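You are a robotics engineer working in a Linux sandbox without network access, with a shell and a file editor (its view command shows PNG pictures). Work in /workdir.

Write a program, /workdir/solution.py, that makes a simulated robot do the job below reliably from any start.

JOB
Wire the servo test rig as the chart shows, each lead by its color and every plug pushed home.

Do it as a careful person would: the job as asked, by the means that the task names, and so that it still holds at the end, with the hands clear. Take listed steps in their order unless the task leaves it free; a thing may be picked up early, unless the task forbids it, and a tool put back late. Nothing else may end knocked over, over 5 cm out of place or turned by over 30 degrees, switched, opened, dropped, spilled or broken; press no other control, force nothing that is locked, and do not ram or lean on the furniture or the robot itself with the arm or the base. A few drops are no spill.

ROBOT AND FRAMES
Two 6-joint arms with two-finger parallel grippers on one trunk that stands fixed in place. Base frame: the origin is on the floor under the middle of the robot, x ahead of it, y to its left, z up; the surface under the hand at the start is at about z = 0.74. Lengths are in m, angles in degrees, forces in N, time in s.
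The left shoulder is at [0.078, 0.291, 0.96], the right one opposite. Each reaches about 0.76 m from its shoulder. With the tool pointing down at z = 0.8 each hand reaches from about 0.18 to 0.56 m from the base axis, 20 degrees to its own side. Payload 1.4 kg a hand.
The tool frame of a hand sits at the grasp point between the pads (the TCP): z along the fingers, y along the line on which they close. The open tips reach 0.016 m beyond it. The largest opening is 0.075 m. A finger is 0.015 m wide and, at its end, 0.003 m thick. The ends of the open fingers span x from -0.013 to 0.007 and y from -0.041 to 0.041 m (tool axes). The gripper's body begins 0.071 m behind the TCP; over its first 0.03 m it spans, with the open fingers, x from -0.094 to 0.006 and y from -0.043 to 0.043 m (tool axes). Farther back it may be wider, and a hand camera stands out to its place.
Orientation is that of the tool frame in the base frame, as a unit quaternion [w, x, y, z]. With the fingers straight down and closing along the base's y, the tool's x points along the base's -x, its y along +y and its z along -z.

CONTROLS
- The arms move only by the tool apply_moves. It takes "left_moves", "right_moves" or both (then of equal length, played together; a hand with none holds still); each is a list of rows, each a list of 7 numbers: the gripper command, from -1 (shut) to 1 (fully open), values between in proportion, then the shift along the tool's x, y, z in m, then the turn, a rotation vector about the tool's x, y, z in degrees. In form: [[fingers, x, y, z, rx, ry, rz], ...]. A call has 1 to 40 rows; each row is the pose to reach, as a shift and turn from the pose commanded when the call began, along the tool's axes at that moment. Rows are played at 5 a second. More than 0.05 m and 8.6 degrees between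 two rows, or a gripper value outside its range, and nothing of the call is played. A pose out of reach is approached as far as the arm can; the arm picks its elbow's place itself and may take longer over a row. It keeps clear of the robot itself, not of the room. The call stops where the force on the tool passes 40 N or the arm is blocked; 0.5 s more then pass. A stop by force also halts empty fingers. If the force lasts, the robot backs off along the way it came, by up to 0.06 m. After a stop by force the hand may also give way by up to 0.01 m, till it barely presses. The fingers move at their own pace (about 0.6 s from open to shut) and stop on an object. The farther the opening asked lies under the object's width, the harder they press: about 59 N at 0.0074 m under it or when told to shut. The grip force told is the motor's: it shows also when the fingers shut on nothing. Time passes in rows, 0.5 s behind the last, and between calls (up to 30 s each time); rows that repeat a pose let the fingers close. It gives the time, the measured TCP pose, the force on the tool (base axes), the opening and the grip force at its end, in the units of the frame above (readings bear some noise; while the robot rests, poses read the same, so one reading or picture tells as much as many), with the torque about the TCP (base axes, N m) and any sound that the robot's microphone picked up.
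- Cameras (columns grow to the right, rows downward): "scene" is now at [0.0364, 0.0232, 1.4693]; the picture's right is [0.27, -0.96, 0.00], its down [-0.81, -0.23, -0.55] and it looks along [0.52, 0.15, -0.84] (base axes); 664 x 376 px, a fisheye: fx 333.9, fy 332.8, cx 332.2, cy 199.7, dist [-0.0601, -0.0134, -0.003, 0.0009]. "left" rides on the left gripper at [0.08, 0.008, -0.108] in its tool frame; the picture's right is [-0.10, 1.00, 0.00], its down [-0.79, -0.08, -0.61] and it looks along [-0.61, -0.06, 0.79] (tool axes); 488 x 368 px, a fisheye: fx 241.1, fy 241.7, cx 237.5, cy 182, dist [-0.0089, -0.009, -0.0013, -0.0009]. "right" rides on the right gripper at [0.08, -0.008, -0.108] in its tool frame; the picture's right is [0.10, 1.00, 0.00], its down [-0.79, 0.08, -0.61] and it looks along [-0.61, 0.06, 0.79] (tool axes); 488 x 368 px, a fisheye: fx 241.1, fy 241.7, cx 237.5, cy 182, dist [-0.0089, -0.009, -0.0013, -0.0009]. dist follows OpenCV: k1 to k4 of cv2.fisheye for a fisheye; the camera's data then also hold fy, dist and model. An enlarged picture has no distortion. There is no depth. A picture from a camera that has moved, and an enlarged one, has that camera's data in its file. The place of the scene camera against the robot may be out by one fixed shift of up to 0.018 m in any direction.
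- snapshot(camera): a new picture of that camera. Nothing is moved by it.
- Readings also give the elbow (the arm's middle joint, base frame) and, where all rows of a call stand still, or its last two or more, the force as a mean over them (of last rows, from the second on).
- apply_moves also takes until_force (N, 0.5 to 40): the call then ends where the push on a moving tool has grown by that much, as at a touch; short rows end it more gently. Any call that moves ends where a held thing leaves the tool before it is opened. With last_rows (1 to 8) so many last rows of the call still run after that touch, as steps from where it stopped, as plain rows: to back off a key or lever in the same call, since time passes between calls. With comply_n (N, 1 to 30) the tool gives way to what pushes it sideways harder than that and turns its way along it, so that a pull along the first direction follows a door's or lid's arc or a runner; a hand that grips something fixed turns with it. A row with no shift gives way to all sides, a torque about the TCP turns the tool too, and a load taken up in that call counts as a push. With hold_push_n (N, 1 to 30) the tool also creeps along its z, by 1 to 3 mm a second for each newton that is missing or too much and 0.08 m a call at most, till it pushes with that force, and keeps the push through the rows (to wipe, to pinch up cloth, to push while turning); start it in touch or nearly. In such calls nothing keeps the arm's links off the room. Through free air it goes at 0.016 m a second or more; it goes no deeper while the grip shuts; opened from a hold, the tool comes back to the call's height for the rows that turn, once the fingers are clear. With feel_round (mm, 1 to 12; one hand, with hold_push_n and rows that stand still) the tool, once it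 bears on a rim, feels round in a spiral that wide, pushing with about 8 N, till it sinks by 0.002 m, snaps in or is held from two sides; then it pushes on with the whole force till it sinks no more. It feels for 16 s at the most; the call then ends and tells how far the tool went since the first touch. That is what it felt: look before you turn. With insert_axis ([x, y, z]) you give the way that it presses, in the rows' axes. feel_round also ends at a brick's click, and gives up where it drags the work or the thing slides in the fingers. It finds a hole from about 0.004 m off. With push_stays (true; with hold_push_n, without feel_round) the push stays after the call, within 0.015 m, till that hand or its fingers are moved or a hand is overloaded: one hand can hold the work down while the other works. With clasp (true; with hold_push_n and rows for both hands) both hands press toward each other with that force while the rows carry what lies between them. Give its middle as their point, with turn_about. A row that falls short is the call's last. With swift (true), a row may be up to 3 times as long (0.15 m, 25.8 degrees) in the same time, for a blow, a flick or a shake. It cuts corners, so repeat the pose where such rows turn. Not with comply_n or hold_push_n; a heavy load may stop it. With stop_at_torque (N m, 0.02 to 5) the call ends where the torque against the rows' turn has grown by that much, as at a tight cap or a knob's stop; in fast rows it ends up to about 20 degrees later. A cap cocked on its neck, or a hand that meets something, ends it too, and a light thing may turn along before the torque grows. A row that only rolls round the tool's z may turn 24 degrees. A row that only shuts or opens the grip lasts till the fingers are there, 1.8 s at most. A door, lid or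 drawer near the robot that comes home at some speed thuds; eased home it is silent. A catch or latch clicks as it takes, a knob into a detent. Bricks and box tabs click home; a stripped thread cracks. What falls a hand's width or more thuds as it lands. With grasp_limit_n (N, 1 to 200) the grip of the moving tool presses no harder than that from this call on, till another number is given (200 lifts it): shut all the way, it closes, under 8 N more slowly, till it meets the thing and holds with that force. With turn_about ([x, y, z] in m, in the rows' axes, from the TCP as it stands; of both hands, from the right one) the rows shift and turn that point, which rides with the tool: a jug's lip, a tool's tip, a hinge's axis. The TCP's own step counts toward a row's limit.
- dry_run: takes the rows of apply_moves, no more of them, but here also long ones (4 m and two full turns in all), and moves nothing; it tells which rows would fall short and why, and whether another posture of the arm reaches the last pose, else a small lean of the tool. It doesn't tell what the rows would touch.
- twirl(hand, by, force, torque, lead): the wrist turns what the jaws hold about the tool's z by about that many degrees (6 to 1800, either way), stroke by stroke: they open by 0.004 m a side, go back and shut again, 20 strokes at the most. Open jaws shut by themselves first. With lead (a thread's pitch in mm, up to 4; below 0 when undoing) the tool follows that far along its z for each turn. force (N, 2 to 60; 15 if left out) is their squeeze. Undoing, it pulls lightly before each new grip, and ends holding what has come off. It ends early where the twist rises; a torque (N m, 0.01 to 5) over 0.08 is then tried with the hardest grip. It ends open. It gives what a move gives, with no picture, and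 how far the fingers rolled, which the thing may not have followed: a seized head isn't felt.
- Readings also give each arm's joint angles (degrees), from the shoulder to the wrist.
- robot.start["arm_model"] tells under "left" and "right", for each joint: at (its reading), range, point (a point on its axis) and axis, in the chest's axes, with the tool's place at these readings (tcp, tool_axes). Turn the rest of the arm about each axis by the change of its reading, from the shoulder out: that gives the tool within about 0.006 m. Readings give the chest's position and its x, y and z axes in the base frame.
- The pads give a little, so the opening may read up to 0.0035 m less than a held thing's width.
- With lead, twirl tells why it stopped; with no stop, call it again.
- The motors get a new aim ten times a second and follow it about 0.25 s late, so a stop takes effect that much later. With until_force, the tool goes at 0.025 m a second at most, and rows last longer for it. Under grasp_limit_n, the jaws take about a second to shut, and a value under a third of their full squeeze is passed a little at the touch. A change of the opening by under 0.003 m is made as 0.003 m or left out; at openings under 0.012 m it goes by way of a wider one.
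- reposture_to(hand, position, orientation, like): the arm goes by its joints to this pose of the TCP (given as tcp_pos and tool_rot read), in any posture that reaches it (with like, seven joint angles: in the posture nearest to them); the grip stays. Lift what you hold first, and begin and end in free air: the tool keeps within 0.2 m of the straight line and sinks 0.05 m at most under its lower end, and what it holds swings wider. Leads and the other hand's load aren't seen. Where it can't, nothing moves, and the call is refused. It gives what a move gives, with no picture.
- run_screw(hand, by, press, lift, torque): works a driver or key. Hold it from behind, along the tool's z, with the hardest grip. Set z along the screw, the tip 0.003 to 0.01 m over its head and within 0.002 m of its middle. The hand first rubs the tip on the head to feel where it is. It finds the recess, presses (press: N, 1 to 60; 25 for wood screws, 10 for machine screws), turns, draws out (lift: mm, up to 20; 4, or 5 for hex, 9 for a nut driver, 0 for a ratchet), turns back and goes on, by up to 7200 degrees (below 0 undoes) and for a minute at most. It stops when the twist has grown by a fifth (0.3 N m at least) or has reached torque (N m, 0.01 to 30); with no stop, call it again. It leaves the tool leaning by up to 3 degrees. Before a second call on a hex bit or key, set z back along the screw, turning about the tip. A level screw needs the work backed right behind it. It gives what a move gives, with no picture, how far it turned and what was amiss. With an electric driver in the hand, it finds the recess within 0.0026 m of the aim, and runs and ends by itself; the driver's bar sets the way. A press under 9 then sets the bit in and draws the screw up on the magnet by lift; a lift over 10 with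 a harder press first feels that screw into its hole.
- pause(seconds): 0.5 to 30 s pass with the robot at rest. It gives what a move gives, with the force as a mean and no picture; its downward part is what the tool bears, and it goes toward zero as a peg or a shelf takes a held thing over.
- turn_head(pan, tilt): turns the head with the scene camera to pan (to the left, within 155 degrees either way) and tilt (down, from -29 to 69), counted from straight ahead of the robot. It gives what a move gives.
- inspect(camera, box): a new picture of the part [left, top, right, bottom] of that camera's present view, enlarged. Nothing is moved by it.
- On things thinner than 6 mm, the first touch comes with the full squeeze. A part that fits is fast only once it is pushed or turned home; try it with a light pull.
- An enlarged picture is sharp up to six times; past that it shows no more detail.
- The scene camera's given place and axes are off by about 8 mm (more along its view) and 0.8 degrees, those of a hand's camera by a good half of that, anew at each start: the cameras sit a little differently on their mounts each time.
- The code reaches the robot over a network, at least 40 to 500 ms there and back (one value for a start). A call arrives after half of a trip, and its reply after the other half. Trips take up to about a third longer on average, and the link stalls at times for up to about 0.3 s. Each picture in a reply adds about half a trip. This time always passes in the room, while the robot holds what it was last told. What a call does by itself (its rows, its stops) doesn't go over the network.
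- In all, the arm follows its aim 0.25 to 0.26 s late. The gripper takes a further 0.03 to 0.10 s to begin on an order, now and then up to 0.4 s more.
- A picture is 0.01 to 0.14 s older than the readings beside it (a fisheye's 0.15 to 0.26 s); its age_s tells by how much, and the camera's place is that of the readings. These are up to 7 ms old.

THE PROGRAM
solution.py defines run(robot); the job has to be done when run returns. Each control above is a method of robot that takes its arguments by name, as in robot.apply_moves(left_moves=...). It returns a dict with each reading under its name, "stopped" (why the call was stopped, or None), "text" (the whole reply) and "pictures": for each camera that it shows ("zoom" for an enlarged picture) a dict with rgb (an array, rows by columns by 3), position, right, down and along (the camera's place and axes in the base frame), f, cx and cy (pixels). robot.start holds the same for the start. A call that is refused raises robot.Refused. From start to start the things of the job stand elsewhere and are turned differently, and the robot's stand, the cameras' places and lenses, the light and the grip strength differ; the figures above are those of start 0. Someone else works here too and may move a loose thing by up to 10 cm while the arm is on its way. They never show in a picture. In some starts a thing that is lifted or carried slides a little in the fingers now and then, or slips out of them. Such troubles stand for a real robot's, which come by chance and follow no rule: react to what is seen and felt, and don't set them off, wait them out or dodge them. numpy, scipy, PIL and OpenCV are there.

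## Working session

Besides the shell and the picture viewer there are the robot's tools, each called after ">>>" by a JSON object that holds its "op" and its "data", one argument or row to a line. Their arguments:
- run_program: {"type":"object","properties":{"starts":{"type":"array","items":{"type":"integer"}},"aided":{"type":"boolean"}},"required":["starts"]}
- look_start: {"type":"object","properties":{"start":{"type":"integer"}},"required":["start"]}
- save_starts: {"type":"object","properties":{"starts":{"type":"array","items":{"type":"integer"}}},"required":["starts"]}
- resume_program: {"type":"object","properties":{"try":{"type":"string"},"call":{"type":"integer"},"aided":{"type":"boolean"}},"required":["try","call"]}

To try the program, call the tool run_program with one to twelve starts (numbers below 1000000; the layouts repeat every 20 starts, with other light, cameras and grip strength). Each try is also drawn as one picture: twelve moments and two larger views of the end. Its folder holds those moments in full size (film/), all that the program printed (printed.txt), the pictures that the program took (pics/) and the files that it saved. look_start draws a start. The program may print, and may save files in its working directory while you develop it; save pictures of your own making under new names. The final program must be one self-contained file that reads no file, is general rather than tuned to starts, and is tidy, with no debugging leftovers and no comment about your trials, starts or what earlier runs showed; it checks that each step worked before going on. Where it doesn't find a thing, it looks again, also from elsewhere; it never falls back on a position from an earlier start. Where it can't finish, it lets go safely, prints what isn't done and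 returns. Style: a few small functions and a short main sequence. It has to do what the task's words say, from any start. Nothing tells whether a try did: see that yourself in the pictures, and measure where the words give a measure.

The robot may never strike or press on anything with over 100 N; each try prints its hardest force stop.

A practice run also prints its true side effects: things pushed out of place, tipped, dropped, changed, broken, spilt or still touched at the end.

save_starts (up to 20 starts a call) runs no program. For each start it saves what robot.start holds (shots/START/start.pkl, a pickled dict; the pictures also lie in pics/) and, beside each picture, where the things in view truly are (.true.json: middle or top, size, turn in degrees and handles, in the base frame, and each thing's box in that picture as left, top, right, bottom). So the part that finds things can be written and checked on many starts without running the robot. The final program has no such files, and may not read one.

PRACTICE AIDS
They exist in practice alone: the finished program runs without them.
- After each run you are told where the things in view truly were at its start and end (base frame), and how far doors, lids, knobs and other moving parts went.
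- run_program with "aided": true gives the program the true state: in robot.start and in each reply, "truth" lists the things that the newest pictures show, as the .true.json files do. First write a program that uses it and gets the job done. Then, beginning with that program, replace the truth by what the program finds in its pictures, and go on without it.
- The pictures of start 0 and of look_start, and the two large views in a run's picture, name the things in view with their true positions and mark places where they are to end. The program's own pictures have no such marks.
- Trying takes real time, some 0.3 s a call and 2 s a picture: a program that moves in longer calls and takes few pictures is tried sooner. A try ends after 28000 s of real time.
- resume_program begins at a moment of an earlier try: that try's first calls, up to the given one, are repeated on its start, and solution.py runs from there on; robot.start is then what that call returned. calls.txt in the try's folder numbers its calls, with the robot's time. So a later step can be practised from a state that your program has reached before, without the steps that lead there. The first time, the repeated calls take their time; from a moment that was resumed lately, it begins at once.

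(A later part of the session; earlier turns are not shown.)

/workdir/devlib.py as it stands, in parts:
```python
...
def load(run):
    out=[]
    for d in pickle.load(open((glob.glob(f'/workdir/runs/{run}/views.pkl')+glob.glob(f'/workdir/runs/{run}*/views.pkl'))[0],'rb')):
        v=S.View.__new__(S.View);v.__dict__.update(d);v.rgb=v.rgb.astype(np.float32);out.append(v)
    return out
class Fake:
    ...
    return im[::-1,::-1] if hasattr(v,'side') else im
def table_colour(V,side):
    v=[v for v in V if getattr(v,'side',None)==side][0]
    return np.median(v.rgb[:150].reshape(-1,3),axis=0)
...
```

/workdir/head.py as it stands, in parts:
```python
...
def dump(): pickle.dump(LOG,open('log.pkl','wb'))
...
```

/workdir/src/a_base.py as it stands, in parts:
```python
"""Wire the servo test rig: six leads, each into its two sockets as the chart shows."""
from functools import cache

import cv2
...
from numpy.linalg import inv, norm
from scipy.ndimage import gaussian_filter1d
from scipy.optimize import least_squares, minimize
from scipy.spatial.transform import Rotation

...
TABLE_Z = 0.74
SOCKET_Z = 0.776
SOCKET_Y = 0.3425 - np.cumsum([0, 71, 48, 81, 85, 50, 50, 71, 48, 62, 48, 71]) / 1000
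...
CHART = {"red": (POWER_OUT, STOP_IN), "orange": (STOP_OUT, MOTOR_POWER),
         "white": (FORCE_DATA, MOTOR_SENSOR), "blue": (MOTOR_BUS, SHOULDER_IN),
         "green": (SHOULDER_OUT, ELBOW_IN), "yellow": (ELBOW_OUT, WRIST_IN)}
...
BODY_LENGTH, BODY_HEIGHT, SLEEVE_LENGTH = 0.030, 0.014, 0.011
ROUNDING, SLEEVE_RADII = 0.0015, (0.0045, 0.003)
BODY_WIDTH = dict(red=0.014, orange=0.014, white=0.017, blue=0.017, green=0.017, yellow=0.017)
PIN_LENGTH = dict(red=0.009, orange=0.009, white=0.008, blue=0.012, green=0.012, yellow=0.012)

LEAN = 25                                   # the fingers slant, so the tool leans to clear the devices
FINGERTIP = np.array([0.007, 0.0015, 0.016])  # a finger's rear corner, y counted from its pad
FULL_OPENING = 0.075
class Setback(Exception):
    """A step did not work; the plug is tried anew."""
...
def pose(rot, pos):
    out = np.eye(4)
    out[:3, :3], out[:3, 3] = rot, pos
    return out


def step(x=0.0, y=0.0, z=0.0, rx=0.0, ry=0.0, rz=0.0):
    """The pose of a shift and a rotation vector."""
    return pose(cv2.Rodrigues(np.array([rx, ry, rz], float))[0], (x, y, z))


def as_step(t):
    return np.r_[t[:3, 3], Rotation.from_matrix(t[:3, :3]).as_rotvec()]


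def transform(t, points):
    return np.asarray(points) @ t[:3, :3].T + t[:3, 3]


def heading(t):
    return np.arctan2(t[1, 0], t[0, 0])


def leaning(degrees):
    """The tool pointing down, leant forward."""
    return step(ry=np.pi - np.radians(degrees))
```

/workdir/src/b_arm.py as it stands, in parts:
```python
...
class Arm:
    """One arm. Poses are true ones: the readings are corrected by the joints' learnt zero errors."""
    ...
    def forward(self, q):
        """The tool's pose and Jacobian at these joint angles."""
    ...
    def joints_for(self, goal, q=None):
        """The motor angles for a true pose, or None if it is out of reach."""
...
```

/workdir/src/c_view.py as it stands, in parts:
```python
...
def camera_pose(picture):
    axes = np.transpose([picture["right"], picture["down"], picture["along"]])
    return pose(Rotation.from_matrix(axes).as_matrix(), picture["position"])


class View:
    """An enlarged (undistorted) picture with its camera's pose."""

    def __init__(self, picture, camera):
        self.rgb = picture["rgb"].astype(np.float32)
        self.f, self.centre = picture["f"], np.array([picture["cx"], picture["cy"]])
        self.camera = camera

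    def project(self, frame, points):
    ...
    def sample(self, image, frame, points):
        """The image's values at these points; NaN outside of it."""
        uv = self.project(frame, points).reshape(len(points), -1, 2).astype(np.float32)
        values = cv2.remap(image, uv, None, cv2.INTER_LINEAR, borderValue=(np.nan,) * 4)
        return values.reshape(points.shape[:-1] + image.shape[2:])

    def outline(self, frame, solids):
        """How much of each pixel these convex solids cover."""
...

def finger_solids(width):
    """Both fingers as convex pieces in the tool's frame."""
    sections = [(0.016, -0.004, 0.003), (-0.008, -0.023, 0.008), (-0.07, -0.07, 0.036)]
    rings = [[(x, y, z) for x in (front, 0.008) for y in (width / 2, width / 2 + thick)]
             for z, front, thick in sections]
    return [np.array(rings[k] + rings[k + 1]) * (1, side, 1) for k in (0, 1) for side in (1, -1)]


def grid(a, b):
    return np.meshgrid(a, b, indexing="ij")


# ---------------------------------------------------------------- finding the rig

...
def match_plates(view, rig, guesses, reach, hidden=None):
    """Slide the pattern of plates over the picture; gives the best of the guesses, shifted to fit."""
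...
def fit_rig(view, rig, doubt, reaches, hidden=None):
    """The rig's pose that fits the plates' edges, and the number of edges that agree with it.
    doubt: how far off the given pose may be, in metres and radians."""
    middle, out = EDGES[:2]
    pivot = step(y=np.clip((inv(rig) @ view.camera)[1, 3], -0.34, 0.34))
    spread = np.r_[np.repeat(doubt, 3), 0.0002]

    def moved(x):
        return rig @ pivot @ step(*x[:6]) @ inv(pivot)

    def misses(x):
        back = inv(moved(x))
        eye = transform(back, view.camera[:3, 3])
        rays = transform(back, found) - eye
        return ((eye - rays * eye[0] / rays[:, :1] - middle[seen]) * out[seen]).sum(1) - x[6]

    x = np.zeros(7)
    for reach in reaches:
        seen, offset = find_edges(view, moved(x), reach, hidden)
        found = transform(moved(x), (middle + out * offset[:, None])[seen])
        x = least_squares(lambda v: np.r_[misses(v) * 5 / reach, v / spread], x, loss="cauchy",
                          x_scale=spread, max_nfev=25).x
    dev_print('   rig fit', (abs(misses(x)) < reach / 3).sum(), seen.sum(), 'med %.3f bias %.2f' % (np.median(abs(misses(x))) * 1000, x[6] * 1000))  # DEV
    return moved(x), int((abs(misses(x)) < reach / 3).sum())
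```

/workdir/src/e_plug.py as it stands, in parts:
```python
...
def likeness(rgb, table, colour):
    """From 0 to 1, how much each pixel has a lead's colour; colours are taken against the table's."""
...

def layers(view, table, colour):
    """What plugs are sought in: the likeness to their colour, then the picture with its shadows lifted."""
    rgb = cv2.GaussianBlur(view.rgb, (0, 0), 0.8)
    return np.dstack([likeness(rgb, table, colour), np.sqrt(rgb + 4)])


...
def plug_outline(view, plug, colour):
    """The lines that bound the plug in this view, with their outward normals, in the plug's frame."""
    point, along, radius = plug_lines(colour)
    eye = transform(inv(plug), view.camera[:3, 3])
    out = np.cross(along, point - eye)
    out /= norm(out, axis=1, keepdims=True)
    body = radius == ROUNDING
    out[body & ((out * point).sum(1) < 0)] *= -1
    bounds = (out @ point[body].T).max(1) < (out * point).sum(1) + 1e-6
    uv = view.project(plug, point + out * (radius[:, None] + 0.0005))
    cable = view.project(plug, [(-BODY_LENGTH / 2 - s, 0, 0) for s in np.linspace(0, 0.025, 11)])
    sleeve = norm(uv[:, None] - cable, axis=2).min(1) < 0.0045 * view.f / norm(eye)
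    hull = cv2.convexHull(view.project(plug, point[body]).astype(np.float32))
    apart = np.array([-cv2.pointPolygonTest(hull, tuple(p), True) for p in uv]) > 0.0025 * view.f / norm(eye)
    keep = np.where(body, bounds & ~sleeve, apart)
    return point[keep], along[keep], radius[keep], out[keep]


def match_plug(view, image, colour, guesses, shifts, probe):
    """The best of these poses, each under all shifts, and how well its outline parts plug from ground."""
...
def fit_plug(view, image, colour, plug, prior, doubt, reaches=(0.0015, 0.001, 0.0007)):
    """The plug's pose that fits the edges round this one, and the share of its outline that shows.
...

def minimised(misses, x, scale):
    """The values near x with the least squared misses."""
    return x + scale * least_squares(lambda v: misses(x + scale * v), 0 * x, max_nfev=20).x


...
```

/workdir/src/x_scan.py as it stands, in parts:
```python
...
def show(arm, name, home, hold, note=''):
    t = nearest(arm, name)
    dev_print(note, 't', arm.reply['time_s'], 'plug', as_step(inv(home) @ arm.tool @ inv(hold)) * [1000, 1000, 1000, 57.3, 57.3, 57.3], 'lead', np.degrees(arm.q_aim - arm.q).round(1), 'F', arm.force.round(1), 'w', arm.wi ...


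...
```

View /workdir/tmp/a.png

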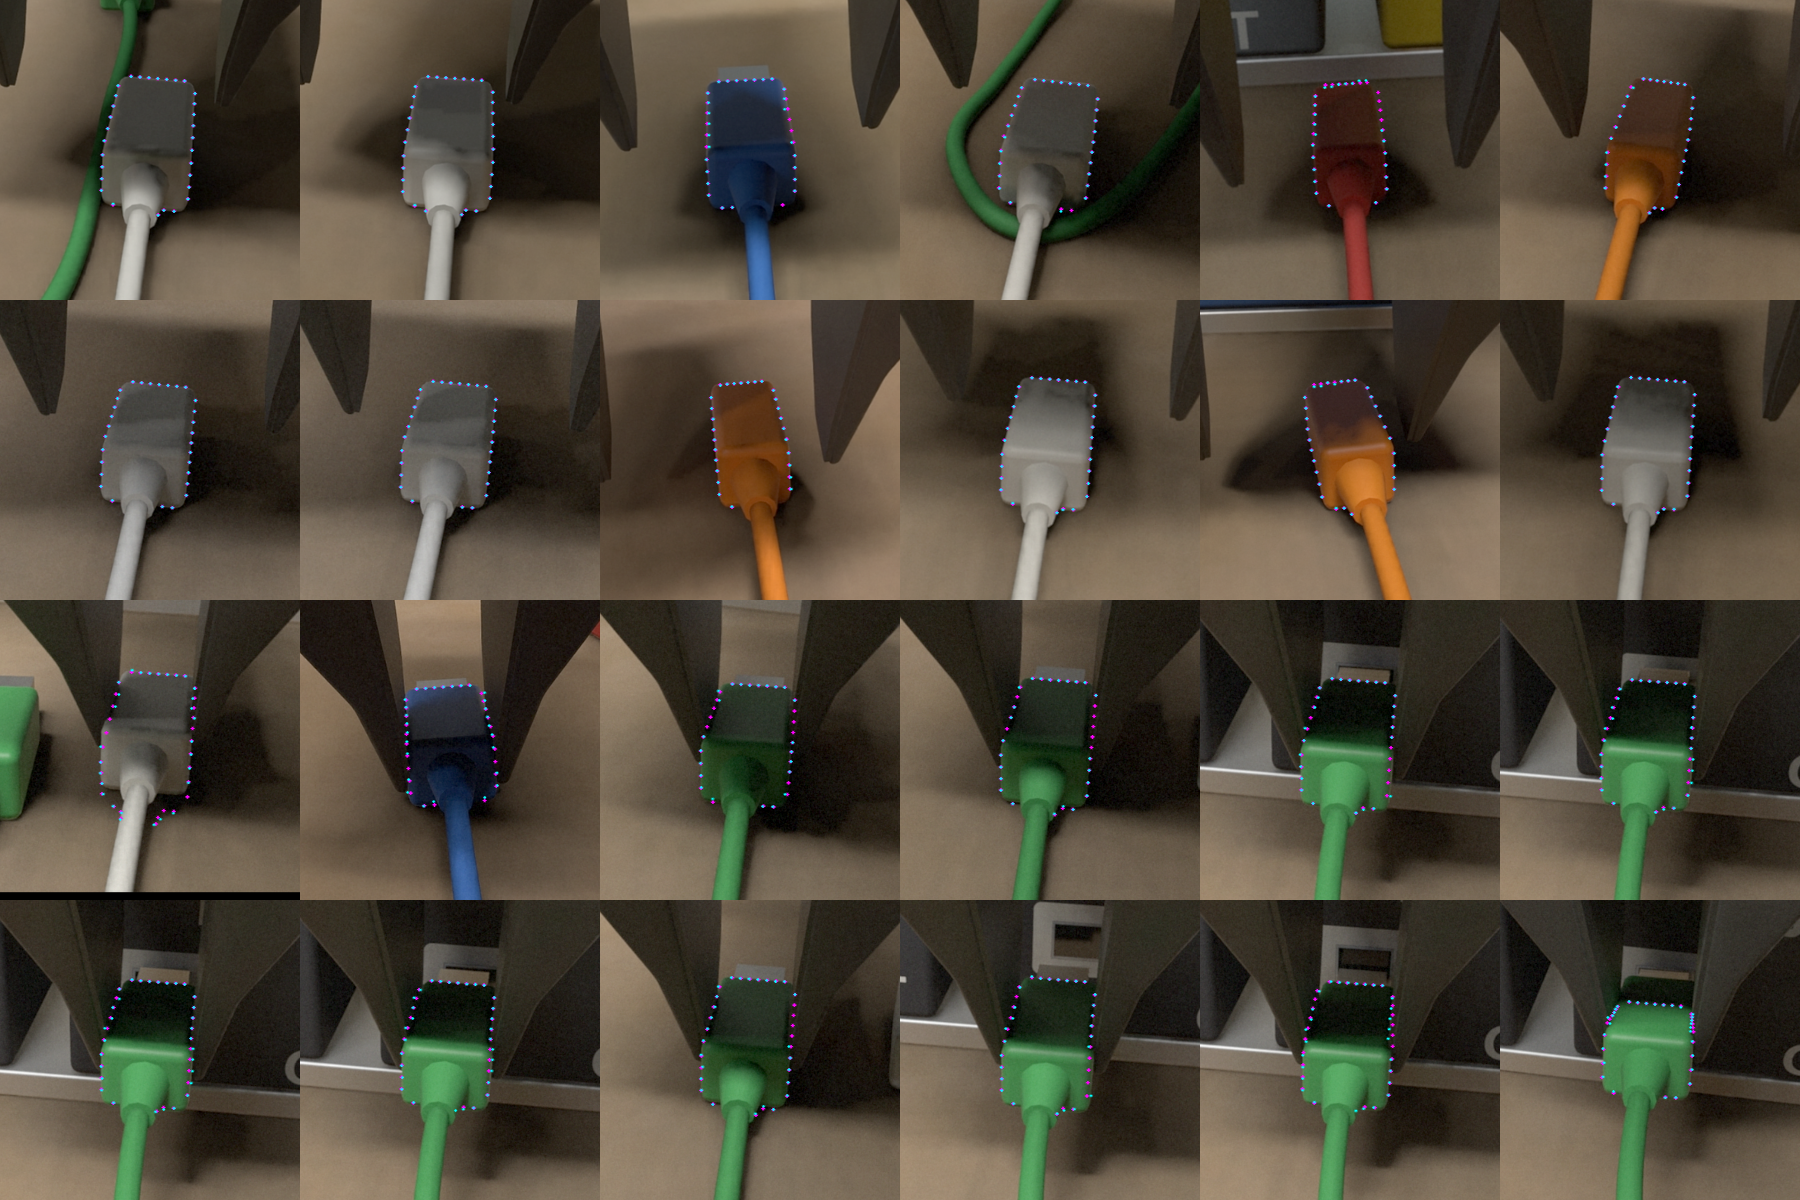

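```bash
cd /workdir && df -h . | tail -1; du -sh runs; ls runs/013_start1/pics | head -8; python - <<'E'
from PIL import Image; import glob
for f in sorted(glob.glob('runs/013_start1/pics/*.png'))[::3]: print(f, Image.open(f).size)
E
grep -h "heard" runs/011_start0/printed.txt runs/011_start0/log.txt | head -3 | cut -c1-400; head -5 runs/013_start1/calls.txt | cut -c1-200; grep -h "mount shift\|tip " runs/013_start*/log.txt | head -40
```

```text
/dev/vda        252G  1.9G   80G   3% /
387M	runs
000_left.json
000_left.png
000_right.json
000_right.png
000_scene.json
000_scene.png
005_zoom.json
005_zoom.png
runs/013_start1/pics/000_left.png (488, 368)
runs/013_start1/pics/005_zoom.png (664, 664)
runs/013_start1/pics/013_zoom.png (488, 488)
runs/013_start1/pics/022_zoom.png (488, 488)
runs/013_start1/pics/031_zoom.png (664, 664)
runs/013_start1/pics/034_zoom.png (664, 664)
runs/013_start1/pics/043_zoom.png (488, 488)
runs/013_start1/pics/052_zoom.png (488, 488)
ramp25 t 386.5 tool [ 501.4 -176.9  787.6] lag [0. 0. 0. 0. 0. 0.] F [-0.6  1.6  0.4] [0.506, -0.176, 0.776] 91 stopped in row 10 (right hand): the arm was blocked (hand on something outside); the commanded pose is now the measured one ['heard: snap']
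   !! right 386.5 ['heard: snap', 'stopped in row 10 (right hand): the arm was blocked (hand on something outside); the commanded pose is now the measured one']
1 4.5 s apply_moves
2 8.0 s apply_moves
3 9.4 s turn_head
4 9.5 s inspect
5 27.3 s apply_moves
   tip 32.523125 105.555984 171 0.042463157894736724 0.01659999999999996
   tip 32.905693 135.19482 201 -0.036811940298507574 0.015599999999999961
   mount shift [-1.16 -2.91  1.88]
   tip 26.839445 134.42911 173 0.03742890173410396 0.014399999999999961
   tip 28.710234 82.810776 155 -0.036949677419354954 0.014999999999999961
   mount shift [ 3.56 -0.67 -4.68]
   tip 33.119183 111.46074 179 0.03977458100558649 0.016399999999999956
   tip 30.647398 121.22223 188 -0.04473297872340432 0.01599999999999996
   mount shift [-5.75  1.71  9.41]
   tip 26.918354 116.814316 161 0.036643167701863266 0.012799999999999964
   tip 28.686771 68.44285 245 -0.034718163265306246 0.013399999999999964
   mount shift [ 6.64 -1.69 -8.22]
   tip 22.039125 78.52878 159 0.03958207547169801 0.012799999999999964
   tip 23.544432 88.20182 161 -0.03458167701863366 0.012999999999999963
   mount shift [ 3.86 -2.24 -3.26]
   tip 19.10271 109.69953 174 0.03649712643678153 0.01599999999999996
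   tip 22.747799 51.2498 142 -0.04104436619718319 0.016799999999999957
   mount shift [ 0.53  2.24 -1.3 ]
   tip 40.808823 139.9042 160 0.03754499999999991 0.018799999999999956
   tip 39.076237 133.93246 169 -0.03936923076923086 0.018799999999999956
   mount shift [ 1.03  1.02 -4.57]
   tip 29.029598 108.42676 172 0.033693023255813886 0.01659999999999996
   tip 24.590282 92.67317 184 -0.046163043478260925 0.016199999999999957
   mount shift [-1.69  5.93  2.47]
   tip 32.361015 105.545525 167 0.04241437125748491 0.035399999999999925
   tip 30.407051 129.36877 172 -0.047753488372093075 0.034199999999999925
   mount shift [-10.11   1.09   0.14]
   tip 32.30466 143.21875 174 0.03654942528735624 0.006199999999999976
   tip 30.974798 73.43469 147 -0.04479319727891162 0.005999999999999976
   mount shift [-2.96  4.27 14.6 ]
   tip 36.104996 118.92155 166 0.0457771084337348 0.022599999999999947
   tip 38.78695 134.4555 160 -0.03578875000000012 0.023999999999999945
   mount shift [-3.2  -5.15 -1.61]
   tip 35.181847 130.85803 144 0.03291388888888883 0.0027999999999999813
   tip 34.547226 81.17549 154 -0.03792077922077933 0.0031999999999999806
   mount shift [7.31 1.98 1.77]
   tip 42.732758 143.01834 174 0.04391609195402286 0.01599999999999996
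   tip 37.056183 156.60547 166 -0.039133734939759135 0.01719999999999996
   mount shift [-4.44 -2.82  6.89]
   tip 35.74218 122.073685 153 0.02947941176470584 0.011399999999999966
```

```bash
cd /workdir && cat > tmp/t6.py <<'E'
import sys,time; sys.path.insert(0,'/workdir')
from devlib import *
S.dev_move=lambda a:None
R=Arm(Fake(0),'right'); L=Arm(Fake(0),'left')
H=step(-0.009,0,0.014)@leaning(30)
for p in [(0.35,-0.3,0.747,0),(0.45,0.1,0.747,0),(0.5,-0.3,0.776,0),(0.5,0.05,0.776,0),(0.35,-0.55,0.747,0),(0.35,0,0.747,90),(0.25,-0.2,0.747,0)]:
    q=R.joints_for(step(*p[:3],rz=np.radians(p[3]))@H); print(p, None if q is None else np.degrees(q))
for a in (R,L):
  for q in ([75,0,85,55,90,0],[75,10,80,55,90,0],[75,0,70,45,90,0]):
    q=np.radians(q); q[0]*=a.sign
    print(np.degrees(q),a.forward(q)[0][:3,3],a.forward(q)[0][:3,2])
print(np.degrees(L.limits).T)
t=time.time(); [R.forward(R.q) for _ in range(1000)]; print(time.time()-t)
print(Fake(0).start.keys())
# gaps between plugs
for k in range(20):
    s=Fake(k).start
    import json
    T=json.load(open(glob.glob(f'shots/{k}/pics/*scene.true.json')[0]))
    T=T if isinstance(T,list) else T['things']
    P=[t for t in T if t['name'].endswith('plug')]
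    d=[(round(norm(np.subtract(a['centre'],b['centre']))*1000),a['name'][0],b['name'][0]) for i,a in enumerate(P) for b in P[:i] if norm(np.subtract(a['centre'],b['centre']))<0.04]
    print(k,len(P),d,max(t['tilt'] for t in P))
E
python tmp/t6.py
```

```text
(0.35, -0.3, 0.747, 0) [  0.    14.21 152.61 -16.83  90.01   0.01]
(0.45, 0.1, 0.747, 0) [ 49.96  63.98  58.11  37.53 112.51  45.87]
(0.5, -0.3, 0.776, 0) [  0.    31.55 113.02   5.42  90.     0.  ]
(0.5, 0.05, 0.776, 0) [ 42.19  60.12  59.13  37.58 109.62  38.13]
(0.35, -0.55, 0.747, 0) [-46.64  30.29 123.1    4.97  68.69 -42.52]
(0.35, 0, 0.747, 90) [ 40.3   35.96 112.47  11.08  67.58 -45.6 ]
(0.25, -0.2, 0.747, 0) None
[-75.   0.  85.  55.  90.   0.] [ 0.16 -0.67  1.09] [ 0.17 -0.62 -0.77]
[-75.  10.  80.  55.  90.   0.] [ 0.17 -0.7   1.06] [ 0.15 -0.55 -0.82]
[-75.   0.  70.  45.  90.   0.] [ 0.17 -0.71  1.22] [ 0.23 -0.88 -0.42]
[75.  0. 85. 55. 90.  0.] [ 0.16 -0.07  1.09] [ 0.17 -0.62 -0.77]
[75. 10. 80. 55. 90.  0.] [ 0.17 -0.1   1.06] [ 0.15 -0.55 -0.82]
[75.  0. 70. 45. 90.  0.] [ 0.17 -0.11  1.22] [ 0.23 -0.88 -0.42]
[[-148.  -88.    2.  -88.    2. -118.]
 [ 173.  118.  175.   88.  178.  118.]]
0.58548903465271
dict_keys(['stopped', 'text', 'time_s', 'left_tcp_pos', 'left_tool_rot', 'left_force', 'left_ft_torque', 'left_grip_width', 'left_gripper_force', 'left_joint angles', 'left_elbow', 'right_tcp_pos', 'right_tool_rot', 'right_force', 'right_ft_torque', 'right_grip_width', 'right_gripper_force', 'right_joint angles', 'right_elbow', 'chest position', 'chest axes', 'head pan, tilt', 'pictures', 'arm_model'])
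0 10 [(38, 'g', 'w')] 90
1 10 [] 90
2 10 [] 90
3 10 [] 90
4 10 [] 90
5 10 [] 90
6 10 [] 90
7 10 [] 90
8 10 [] 90
9 10 [] 90
10 10 [] 90
11 10 [] 90
12 10 [] 90
13 10 [] 90
14 10 [] 90
15 10 [] 90
16 10 [] 90
17 10 [] 90
18 10 [(39, 'g', 'o')] 90
19 10 [] 90
```

```bash
cd /workdir && mkdir -p old && cp -r src old/src1 && python - <<'E'
s=open('src/a_base.py').read()
s=s.replace("""from scipy.ndimage import gaussian_filter1d
from scipy.optimize import least_squares, minimize
""","""from scipy.ndimage import distance_transform_edt, gaussian_filter1d, maximum_filter
from scipy.optimize import least_squares
""")
s=s.replace("from functools import cache\n","from collections import Counter, namedtuple\nfrom functools import cache\n")
s=s.replace("""LEAN = 25                                   # the fingers slant, so the tool leans to clear the devices
""","""LYING_Z = TABLE_Z + BODY_HEIGHT / 2
""")
s=s.replace('''    return step(ry=np.pi - np.radians(degrees))
''','''    return step(ry=np.pi - np.radians(degrees))


def grid(a, b):
    return np.meshgrid(a, b, indexing="ij")


def lattice(frame, reach, pitch):
    """Shifts on a grid that reaches so far along the frame's axes."""
    ranges = [np.arange(-r, r + pitch / 2, pitch) for r in reach]
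    return np.stack(np.meshgrid(*ranges), -1).reshape(-1, 3) @ frame[:3, :3].T


def minimised(misses, x, scale):
    """The values near x with the least squared misses."""
    return x + scale * least_squares(lambda v: misses(x + scale * v), 0 * x, max_nfev=20).x


def softened(misses):
    """Large misses count little."""
    return np.sign(misses) * np.sqrt(np.log1p(misses ** 2))
''')
open('src/a_base.py','w').write(s)

s=open('src/e_plug.py').read()
s=s[:s.index("\n\ndef minimised")]
s=s.replace("def layers(view, table, colour):","def layers(view, colour):").replace("likeness(rgb, table, colour), np.sqrt","likeness(rgb, view.table, colour), np.sqrt")
s=s.replace("""    keep = np.where(body, bounds & ~sleeve, apart)
""","""    keep = np.where(body, bounds & ~sleeve, apart)
    if view.holding:
        keep &= abs(point[:, 0]) > BODY_LENGTH / 2 - 2 * ROUNDING      # the pads hide the sides
""")
s+='''

def find_plug(view, colour, plug, reach, turn):
    """A lying plug's pose, sought so far round the given one."""
    image = layers(view, colour)
    guesses = [plug @ step(rz=a) for a in np.radians(np.arange(-turn, turn + 1, 6))]
    level = step(rz=heading(plug))
    guess, _ = match_plug(view, image, colour, guesses, lattice(level, (reach, reach, 0), reach / 15), reach / 15 + 0.0005)
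    guesses = [guess @ step(rz=a) for a in np.radians([-3, 0, 3])]
    guess, score = match_plug(view, image, colour, guesses, lattice(level, (0.004, 0.003, 0.003), 0.001), 0.001)
    prior = pose(plug[:3, :3], (*guess[:2, 3], plug[2, 3])) @ step(rz=heading(inv(plug) @ guess))
    plug, share = fit_plug(view, image, colour, guess, prior, (0.005, 0.005, 0.002, 0.02, 0.02, 0.05))
    dev_plug(view, colour, plug, 'find', score, share)  # DEV
    if score < 0.35 or share < 0.5:
        raise Setback(f"the {colour} plug is not where it was")
    return plug


def find_hold(view, colour, hold):
    """The tool's pose in the frame of the plug that it holds; the plug may have slid."""
    image, plug = layers(view, colour), view.tool @ inv(hold)
    x, _, z = (inv(plug) @ view.camera)[:3, 3]
    across = plug @ step(ry=np.arctan2(x, z))
    guess, score = match_plug(view, image, colour, [plug], lattice(across, (0.007, 0.002, 0), 0.0005), 0.0008)
    plug, share = fit_plug(view, image, colour, guess, guess, (0.0005, 0.001, 0.0005, 0.005, 0.02, 0.005))
    dev_plug(view, colour, plug, 'hold', score, share)  # DEV
    return inv(plug) @ view.tool if share > 0.5 else hold
'''
open('src/e_plug.py','w').write(s)

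s=open('src/c_view.py').read()
s=s.replace('''def grid(a, b):
    return np.meshgrid(a, b, indexing="ij")


''','')
s=s.replace('''    def __init__(self, picture, camera):
        self.rgb = picture["rgb"].astype(np.float32)
        self.f, self.centre = picture["f"], np.array([picture["cx"], picture["cy"]])
        self.camera = camera
''','''    def __init__(self, picture, camera, table):
        self.rgb = picture["rgb"].astype(np.float32)
        self.f, self.centre = picture["f"], np.array([picture["cx"], picture["cy"]])
        self.camera, self.table, self.holding = camera, table, False
''')
s=s.replace('''def finger_solids(width):''','''def zoom(robot, name, camera, point, half_angle):
    """An enlarged picture round a point, from a camera with this pose."""
    lens = robot.start["pictures"][name]
    x, y, z = transform(inv(camera), point)
    ray = np.array([x, y]) * np.arctan2(np.hypot(x, y), z) / np.hypot(x, y)
    middle, half = ray * lens["f"] + (lens["cx"], lens["cy"]), np.radians(half_angle) * lens["f"]
    size = np.array(lens["rgb"].shape[1::-1])
    middle = np.clip(middle, half, size - half)
    return robot.inspect(camera=name, box=[int(v) for v in (*middle - half, *middle + half)])["pictures"]["zoom"]


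def table_colour(views, rig):
    x, y = grid(np.arange(-0.28, -0.04, 0.004), np.arange(-0.5, 0.5, 0.004))
    points = np.dstack([x, y, 0 * x + TABLE_Z - SOCKET_Z])
    return np.nanpercentile([view.sample(view.rgb, rig, points) for view in views], 60, axis=(0, 1, 2))


def finger_solids(width):''')
s=s.replace("""        x = least_squares(lambda v: np.r_[misses(v) * 5 / reach, v / spread], x, loss="cauchy",
                          x_scale=spread, max_nfev=25).x
""","""        x = minimised(lambda v: softened(np.r_[misses(v) * 5 / reach, v / spread]), x, spread)
""")
s=s.replace("""    dev_print('   rig fit', (abs(misses(x)) < reach / 3).sum(), seen.sum(), 'med %.3f bias %.2f' % (np.median(abs(misses(x))) * 1000, x[6] * 1000))  # DEV""",
"""    dev_print('   rig fit', view.n, (abs(misses(x)) < reach / 3).sum(), seen.sum(), 'med %.3f bias %.2f' % (np.median(abs(misses(x))) * 1000, x[6] * 1000), x[:6] * U)  # DEV""")
open('src/c_view.py','w').write(s)
E
cat > src/b_arm.py <<'E'


# ---------------------------------------------------------------- arms

class Arm:
    """One arm. Poses are true ones: the readings are corrected by the joints' learnt zero errors."""
    JOINTS, WRIST = [0, 1, 3, 4, 5, 6], 3
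    FRICTION = np.radians([0.5, 1.5, 1.4, 1.1, 0.8, 0.8])     # how far each joint trails its aim
    STIFFNESS = np.array([80, 80, 80, 10, 10, 10])            # N m / rad
    MARGINS = np.radians([[4, 4], [4, 4], [20, 6], [6, 4], [10, 10], [4, 4]])
    PARKED = np.radians([-80, 0, 95, 55, 90, 0])

    def __init__(self, robot, side):
        self.robot, self.side = robot, side
        model, chest = robot.start["arm_model"][side], np.array(robot.start["chest position"])
        self.q0 = np.radians(model["at"])[self.JOINTS]
        self.limits = np.radians(model["range"])[self.JOINTS] + self.MARGINS * (1, -1)
        self.pivots = np.array(model["point"])[self.JOINTS] + chest
        self.axes = np.array([a / norm(a) for a in np.array(model["axis"])[self.JOINTS]])
        self.tool0 = pose(Rotation.from_matrix(np.transpose(model["tool_axes"])).as_matrix(),
                          model["tcp"] + chest)
        self.zero_error, self.opening, self.table, self.heard = np.zeros(6), FULL_OPENING, None, ""
        self.read(robot.start)
        self.q_aim = self.q
        self.mount = inv(self.tool) @ camera_pose(robot.start["pictures"][side])

    def forward(self, q):
        """The tool's pose and Jacobian at these joint angles."""
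        t, pivots, axes = np.eye(4), [], []
        for pivot, axis, angle in zip(self.pivots, self.axes, q - self.q0):
            pivots.append(transform(t, pivot))
            axes.append(t[:3, :3] @ axis)
            rot = cv2.Rodrigues(axis * angle)[0]
            t = t @ pose(rot, pivot - rot @ pivot)
        t = t @ self.tool0
        return t, np.c_[np.cross(axes, t[:3, 3] - pivots), axes].T

    def inverse(self, goal, q):
        """The joint angles near q that give this pose, or None."""
        for _ in range(25):
            t, jac = self.forward(q)
            error = np.r_[goal[:3, 3] - t[:3, 3], as_step(goal @ inv(t))[3:]]
            if norm(error) < 2e-5:
                return q
            change = np.linalg.solve(jac.T @ jac + 1e-5 * np.eye(6), jac.T @ error)
            q = q + change * min(1, 0.4 / abs(change).max())
        return None

    def bearing(self, place):
        """The direction of a place as seen from the shoulder."""
        x, y = place[:2, 3] - self.pivots[0, :2]
        return np.arctan2(y, x)

    def solve(self, goal):
        """The motor angles for a true pose, or None if it is out of reach."""
        q = self.inverse(goal, np.r_[self.bearing(goal) * self.axes[0, 2], np.radians([35, 105, 25, 90, 0])])
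        if q is None or np.any((q - self.zero_error < self.limits[:, 0]) | (q - self.zero_error > self.limits[:, 1])):
            return None
        return q - self.zero_error

    def reaches(self, *goals):
        return all(self.solve(goal) is not None for goal in goals)

    def joints_for(self, goal):
        q = self.solve(goal)
        if q is None:
            raise Setback("out of reach")
        return q

    def read(self, reply):
        w, *xyz = reply[self.side + "_tool_rot"]
        measured = pose(Rotation.from_quat([*xyz, w]).as_matrix(), reply[self.side + "_tcp_pos"])
        coarse = np.radians(reply[self.side + "_joint angles"])[self.JOINTS]
        fine = self.inverse(measured, coarse)
        self.q = coarse if fine is None else fine
        self.width = reply[self.side + "_grip_width"]
        self.heard += "".join(line for line in reply["text"].splitlines() if line.startswith("heard"))
        self.reply = reply  # DEV

    @property
    def tool(self):
        return self.forward(self.q + self.zero_error)[0]

    def play(self, path):
        """Send motor angles as rows."""
        fingers, short = 2 * self.opening / FULL_OPENING - 1, []
        for before, q in zip([self.q_aim, *path], path):
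            change = as_step(inv(self.forward(before)[0]) @ self.forward(q)[0])
            count = int(max(norm(change[:3]) / 0.042, norm(change[3:]) / 0.13, abs(q - before).max() / 0.2)) + 1
            short += list(np.linspace(before, q, count + 1)[1:])
        for first in range(0, len(short), 40):
            part, back = short[first:first + 40], inv(self.forward(self.q_aim)[0])
            steps = [as_step(back @ self.forward(q)[0]) for q in part]
            rows = [[fingers, *s[:3].tolist(), *np.degrees(s[3:]).tolist()] for s in steps]
            reply = self.robot.apply_moves(**{self.side + "_moves": rows})
            self.read(reply)
            self.q_aim = self.q if reply["stopped"] else part[-1]
            dev_move(self)  # DEV
            if reply["stopped"]:
                raise Setback(reply["stopped"])

    def move(self, *goals, stride=0.035):
        """Go through these poses, in straight lines where the arm can."""
        path, last = [], self.forward(self.q_aim + self.zero_error)[0]
        for goal in goals:
            shift, turn = goal[:3, 3] - last[:3, 3], as_step(inv(last) @ goal)[3:]
            count = int(max(norm(shift) / stride, norm(turn) / 0.11)) + 1
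            path += [self.solve(step(*shift * share) @ last @ step(0, 0, 0, *turn * share))
                     for share in np.arange(1, count + 1) / count]
            last = goal
        path = [self.q] + [q for q in path[:-1] if q is not None] + [self.joints_for(last)]
        self.play(path[1:] + [path[-1] + 0.7 * self.FRICTION * np.tanh((path[-1] - path[-2]) / 0.005)])

    def approach(self, want, back, extra=0.0):
        """Come to these motor angles from want + back, each joint one way and led by its friction."""
        way = -np.sign(back)
        start = want - way * (np.maximum(abs(back), 0.7 * self.FRICTION) + self.FRICTION)
        end = want + way * self.FRICTION + extra
        self.play([(self.q_aim + start) / 2, start, start, *np.linspace(start, end, 6)[1:]])

    def park(self):
        """Swing out of the scene camera's way."""
        goal = self.forward(self.PARKED)[0]
        self.read(self.robot.reposture_to(
            hand=self.side, position=goal[:3, 3].tolist(),
            orientation=np.roll(Rotation.from_matrix(goal[:3, :3]).as_quat(), 1).tolist(),
            like=np.insert(np.degrees(self.PARKED), 2, 0).tolist()))
        self.q_aim = self.PARKED
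        dev_move(self); dev_print('   parked', self.side, self.reply['time_s'], np.degrees(self.q_aim - self.q))  # DEV

    def grip(self, opening):
        """Let the joints go slack where they stand, and set the fingers."""
        self.opening = opening
        self.play([self.q] * 2)

    def look(self, point, half_angle):
        camera = self.tool @ self.mount
        view = View(zoom(self.robot, self.side, camera, point, half_angle), camera, self.table)
        view.q, view.tool, view.width, view.holding = self.q, self.tool, self.width, self.opening == 0
        dev_view(self, view)  # DEV
        return view
E
cat > src/d_cal.py <<'E'


def sight_rig(view, rig, reach):
    """The rig's pose in a hand camera's view, sought so far round the given one; None if it does not show."""
    hidden = cv2.dilate(view.outline(view.tool, finger_solids(view.width)), np.ones((7, 7)))
    pivot = step(y=(inv(rig) @ view.camera)[1, 3])
    guesses = [pivot @ step(x=x, rx=roll) @ inv(pivot)
               for x in np.arange(-reach, reach + 0.001, 0.005) for roll in np.linspace(-3, 3, 7) * reach]
    rig = match_plates(view, rig, guesses, reach + 0.005, hidden)
    rig, count = fit_rig(view, rig, (reach / 2, 2 * reach), (0.004, 0.003, 0.002, 0.001, 0.001), hidden)
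    return rig if count >= 12 else None


def locate_rig(view):
    """The rig's pose in the scene camera's view, starting from the blue motor controller."""
    x, y = grid(np.arange(0.4, 0.75, 0.002), np.arange(-0.35, 0.55, 0.002))
    top = np.nan_to_num(view.sample(view.rgb, np.eye(4), np.dstack([x, y, 0 * x + SOCKET_Z + 0.025])))
    blue = np.float32((top[..., 2] > 1.5 * top[..., 0] + 5) & (top[..., 2] > 1.15 * top[..., 1]))
    _, _, _, (col, row) = cv2.minMaxLoc(cv2.GaussianBlur(cv2.blur(blue, (80, 35)), (0, 0), 3))
    rig = step(x[row, col] - 0.025, y[row, col] - SOCKET_Y[MOTOR_SENSOR], SOCKET_Z)
    ray = rig[:3, 3] - view.camera[:3, 3]
    guesses = [step(*ray * share, rz=turn) for share in np.arange(-0.04, 0.041, 0.008)
               for turn in np.radians(np.arange(-10, 10.1, 0.5))]
    rig, count = fit_rig(view, match_plates(view, rig, guesses, 0.035), (0.02, 0.015), (0.005, 0.004, 0.003, 0.002))
    return rig if count >= 50 else None


# ---------------------------------------------------------------- calibration

def find_fingertips(arm, views):
    """Correct the camera's place on the hand by where the two fingertips show."""
    view = views[0]
    light = cv2.GaussianBlur(np.max([v.rgb for v in views], axis=(0, 3)), (0, 0), 0.8)
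    eye, rays = arm.mount[:3, 3], []
    for side in (1, -1):
        middle = side * (view.width / 2 + FINGERTIP[1])
        z, y = grid(np.arange(-0.02, 0.06, 0.0002), middle + np.arange(-0.022, 0.022, 0.0002))
        patch = np.nan_to_num(view.sample(light, view.tool, np.dstack([FINGERTIP[0] + 0 * y, y, z])), nan=255)
        dark, bright = np.percentile(patch[:30], 10), np.median(patch[-150:])
        _, labels = cv2.connectedComponents(np.uint8(patch < 0.55 * dark + 0.45 * bright))
        finger = labels == 1 + np.bincount(labels[:30].ravel(), minlength=2)[1:].argmax()
        end = z[finger.sum(1) > 6].max()
        ray = np.array([FINGERTIP[0], y[finger & (z > end - 0.002)].mean(), end]) - eye
        rays.append(ray / ray[0])
        dev_print('   tip', dark, bright, y[finger & (z > end - 0.002)].mean(), end)  # DEV
    between = (rays[0] + rays[1]) / 2 * (view.width + 2 * FINGERTIP[1]) / (rays[0][1] - rays[1][1])
    shift = FINGERTIP * (1, 0, 1) - between - eye
    dev_print('   mount shift', shift * 1000)  # DEV
    if norm(shift) < 0.03:
        arm.mount = step(*shift) @ arm.mount


def learn_errors(arms, sightings, rig):
    """The joints' zero errors and the rig's pose that explain all sightings of the rig."""
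    def unpack(x):
        return step(x[0], x[1], SOCKET_Z, rz=x[2]), dict(zip(arms, x[3:].reshape(-1, 6)))

    def misses(x):
        place, zero = unpack(x)
        out = [x[3:] / np.tile(np.radians([0.7, 0.7, 0.7, 2.5, 2.5, 2.5]), len(arms))]
        for arm, q, seen in sightings:
            pivot = step(y=inv(seen)[1, 3])
            camera = arm.forward(q + zero[arm])[0] @ arm.mount
            out.append(as_step(inv(place @ pivot) @ camera @ seen @ pivot) / np.repeat([0.001, 0.01], 3))
        return np.concatenate(out)

    first = np.r_[rig[:2, 3], heading(rig), np.concatenate([arm.zero_error for arm in arms])]
    result = least_squares(misses, first, loss="soft_l1", max_nfev=20)
    rig, zero = unpack(result.x)
    for arm in arms:
        arm.zero_error = zero[arm]
    if len(sightings) > 6: dev_print('   learnt', rig[:3, 3] * 1000, np.degrees(heading(rig)), np.degrees(result.x[3:]).round(1), '\n', result.fun[6 * len(arms):].reshape(-1, 6).round(1))  # DEV
    return rig


def calibrate(arms, rig):
    """Let each hand look at the rig from several sides; gives the rig's pose as the arms find it."""
    sightings = []
    for arm, side in zip(arms, (1, -1)):
        views, inner, outer = [], side * 0.06, np.clip(rig[1, 3] + side * 0.25, -0.3, 0.4)
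        for x, y, z, turn, lean in ((-0.12, outer, 0.06, 0, 25), (-0.13, outer, 0.05, 0.4, 15),
                                    (-0.13, outer, 0.05, -0.4, 15), (-0.19, inner, 0.08, 0, 18),
                                    (-0.12, inner, 0.05, 0, 28)):
            goal = step(rig[0, 3] + x, y, SOCKET_Z + z, rz=turn) @ leaning(lean)
            arm.move(*([] if views else [step(z=0.08) @ goal]), goal)
            views.append(arm.look(arm.tool[:3, 3], 36))
        arm.move(step(z=0.08) @ goal)
        arm.park()
        find_fingertips(arm, views)
        for view in views:
            view.camera = arm.forward(view.q + arm.zero_error)[0] @ arm.mount
            view.tool = view.camera @ inv(arm.mount)
            seen = sight_rig(view, rig, 0.02 if arm.zero_error.any() else 0.04)
            if seen is not None:
                sightings.append((arm, view.q, inv(view.camera) @ seen))
                rig = learn_errors(arms, sightings, rig)
        arm.table = table_colour(views, rig)
    return rig
E
cat > src/f_site.py <<'E'


# ---------------------------------------------------------------- the workplace

Plug = namedtuple("Plug", "colour pose score")


class Site:
    """The arms, the rig, and what the latest survey showed of the table."""
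    MAP_X, MAP_Y = grid(np.arange(-0.31, -0.02, 0.002), np.arange(-0.62, 0.62, 0.002))
    MAP = np.dstack([MAP_X, MAP_Y, 0 * MAP_X + LYING_Z - SOCKET_Z])

    def __init__(self, robot):
        self.robot, self.arms = robot, [Arm(robot, "left"), Arm(robot, "right")]
        self.wired, self.loose, self.setbacks = set(), [], Counter()
        for arm in self.arms:
            arm.park()
        for pan, tilt in ((8, 60), (20, 56), (-4, 56)):
            robot.turn_head(pan=pan, tilt=tilt)
            picture = robot.inspect(camera="scene", box=[140, 50, 520, 320])["pictures"]["zoom"]
            view = View(picture, camera_pose(picture), None)
            dev_view(None, view)  # DEV
            seen = locate_rig(view)
            if seen is not None:
                break
        else:
            raise Setback("the rig does not show")
        self.table = table_colour([view], seen)
        self.rig = calibrate(self.arms, step(*seen[:2, 3], SOCKET_Z, rz=heading(seen)))
        self.camera = self.rig @ inv(seen) @ view.camera
        DEV['rig'] = self.rig  # DEV

    def local(self, place):
        """x and y in the rig's frame."""
        return (inv(self.rig) @ place)[:2, 3]

    def scene_views(self):
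        middles = transform(self.rig, [(-0.15, y, -0.03) for y in (0.4, 0, -0.4)])
        return [View(zoom(self.robot, "scene", self.camera, middle, 17), self.camera, self.table) for middle in middles]

    def hand_views(self):
        views = []
        for arm, side in zip(self.arms, (1, -1)):
            for y in (0.58, 0.35, 0.12):
                goal = step(0.38, side * y, 0.9) @ leaning(20)
                arm.move(goal)
                views.append(arm.look(goal[:3, 3] - (0, 0, 0.16), 40))
            arm.park()
        return views

    def survey(self, views):
        """Find the loose plugs, and for each lead how far every place on the table is from it."""
        self.loose, self.distance = [], {}
        for view in views:  # DEV
            if not hasattr(view, 'n'): dev_view(None, view)  # DEV
        for colour, sockets in CHART.items():
            found, lead = [], np.zeros(self.MAP_X.shape, bool)
            for view in views:
                image = layers(view, colour)
                top = np.nan_to_num(view.sample(image, self.rig, self.MAP)[..., 0])
                lead |= cv2.blur(top, (2, 2)) > 0.55
                blob = cv2.GaussianBlur(top, (0, 0), 2.5)
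                peaks = np.argwhere((blob == maximum_filter(blob, 7)) & (blob > 0.5))
                for row, col in sorted(peaks, key=lambda peak: -blob[tuple(peak)])[:5]:
                    found.append(self.plug_at(view, image, colour, self.MAP[row, col]))
            self.distance[colour] = distance_transform_edt(~lead) * 0.002
            kept = []
            for plug in sorted(found, key=lambda plug: -plug.score):
                if plug.score > 0.6 and all(norm(plug.pose[:3, 3] - other.pose[:3, 3]) > 0.015 for other in kept):
                    kept.append(plug)
            dev_print('  ', colour, [(round(p.score, 2), *(self.local(p.pose) * 1000).round().astype(int).tolist(), round(np.degrees(heading(p.pose)))) for p in kept])  # DEV
            self.loose += kept[:len(set(sockets) - self.wired)]

    def plug_at(self, view, image, colour, point):
        guesses = [self.rig @ step(*point, rz=turn) for turn in np.radians(np.arange(0, 360, 15))]
        guess, _ = match_plug(view, image, colour, guesses, lattice(self.rig, (0.009, 0.009, 0), 0.003), 0.003)
        guesses = [guess @ step(rz=turn + flip) for turn in np.radians(np.arange(-12, 13, 4)) for flip in (0, np.pi)]
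        guess, score = match_plug(view, image, colour, guesses, lattice(self.rig, (0.005, 0.005, 0), 0.001), 0.0018)
        return Plug(colour, guess, float(score))

    def room(self, place, colours):
        """How far a plug here would lie from the leads of these colours."""
        x, y, _ = transform(inv(self.rig) @ place, [(along, 0, 0) for along in (-0.012, 0, 0.012)]).T
        cell = [np.clip(np.int32((value - axis[0]) / 0.002), 0, len(axis) - 1)
                for value, axis in ((x, self.MAP_X[:, 0]), (y, self.MAP_Y[0]))]
        return min(self.distance[colour][tuple(cell)].min() for colour in colours)
E
cat > src/g_hand.py <<'E'


# ---------------------------------------------------------------- handling plugs

# The tool in a plug's frame. To plug it in, the tool leans so that the slanting fingers clear the devices.
HOLD = step(-0.009, 0, 0.014) @ leaning(30)
UPRIGHT_HOLD = step(-0.003, 0, 0.0135) @ leaning(8)
HOLDS = [HOLD, UPRIGHT_HOLD, step(rz=np.pi) @ HOLD, step(rz=np.pi) @ UPRIGHT_HOLD]
PAD_GIVE = 0.001


def unrolled(plug):
    return step(*plug[:3, 3], rz=heading(plug)) @ step(ry=-np.arcsin(plug[2, 0]))


def pick(arm, plug, hold):
    """Take hold of a loose plug; gives the tool's pose in its frame."""
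    colour, place = plug.colour, plug.pose
    arm.opening = BODY_WIDTH[colour] + 0.018
    hovers = [step(z=0.05) @ place @ hold @ step(ry=lean) for lean in (0.35, 0.17, 0)]
    hover = next(pose for pose in hovers[2 * (hold[2, 2] < -0.95):] if arm.reaches(pose))
    arm.move(step(z=0.1) @ hover, hover)
    place = find_plug(arm.look(place[:3, 3], 24), colour, place, 0.03, 24)
    arm.move(step(z=0.03) @ unrolled(place) @ hold)
    extra = 0
    for height in (0.007, 0, 0, 0):
        goal = step(z=height) @ unrolled(place) @ hold
        want = arm.joints_for(goal)
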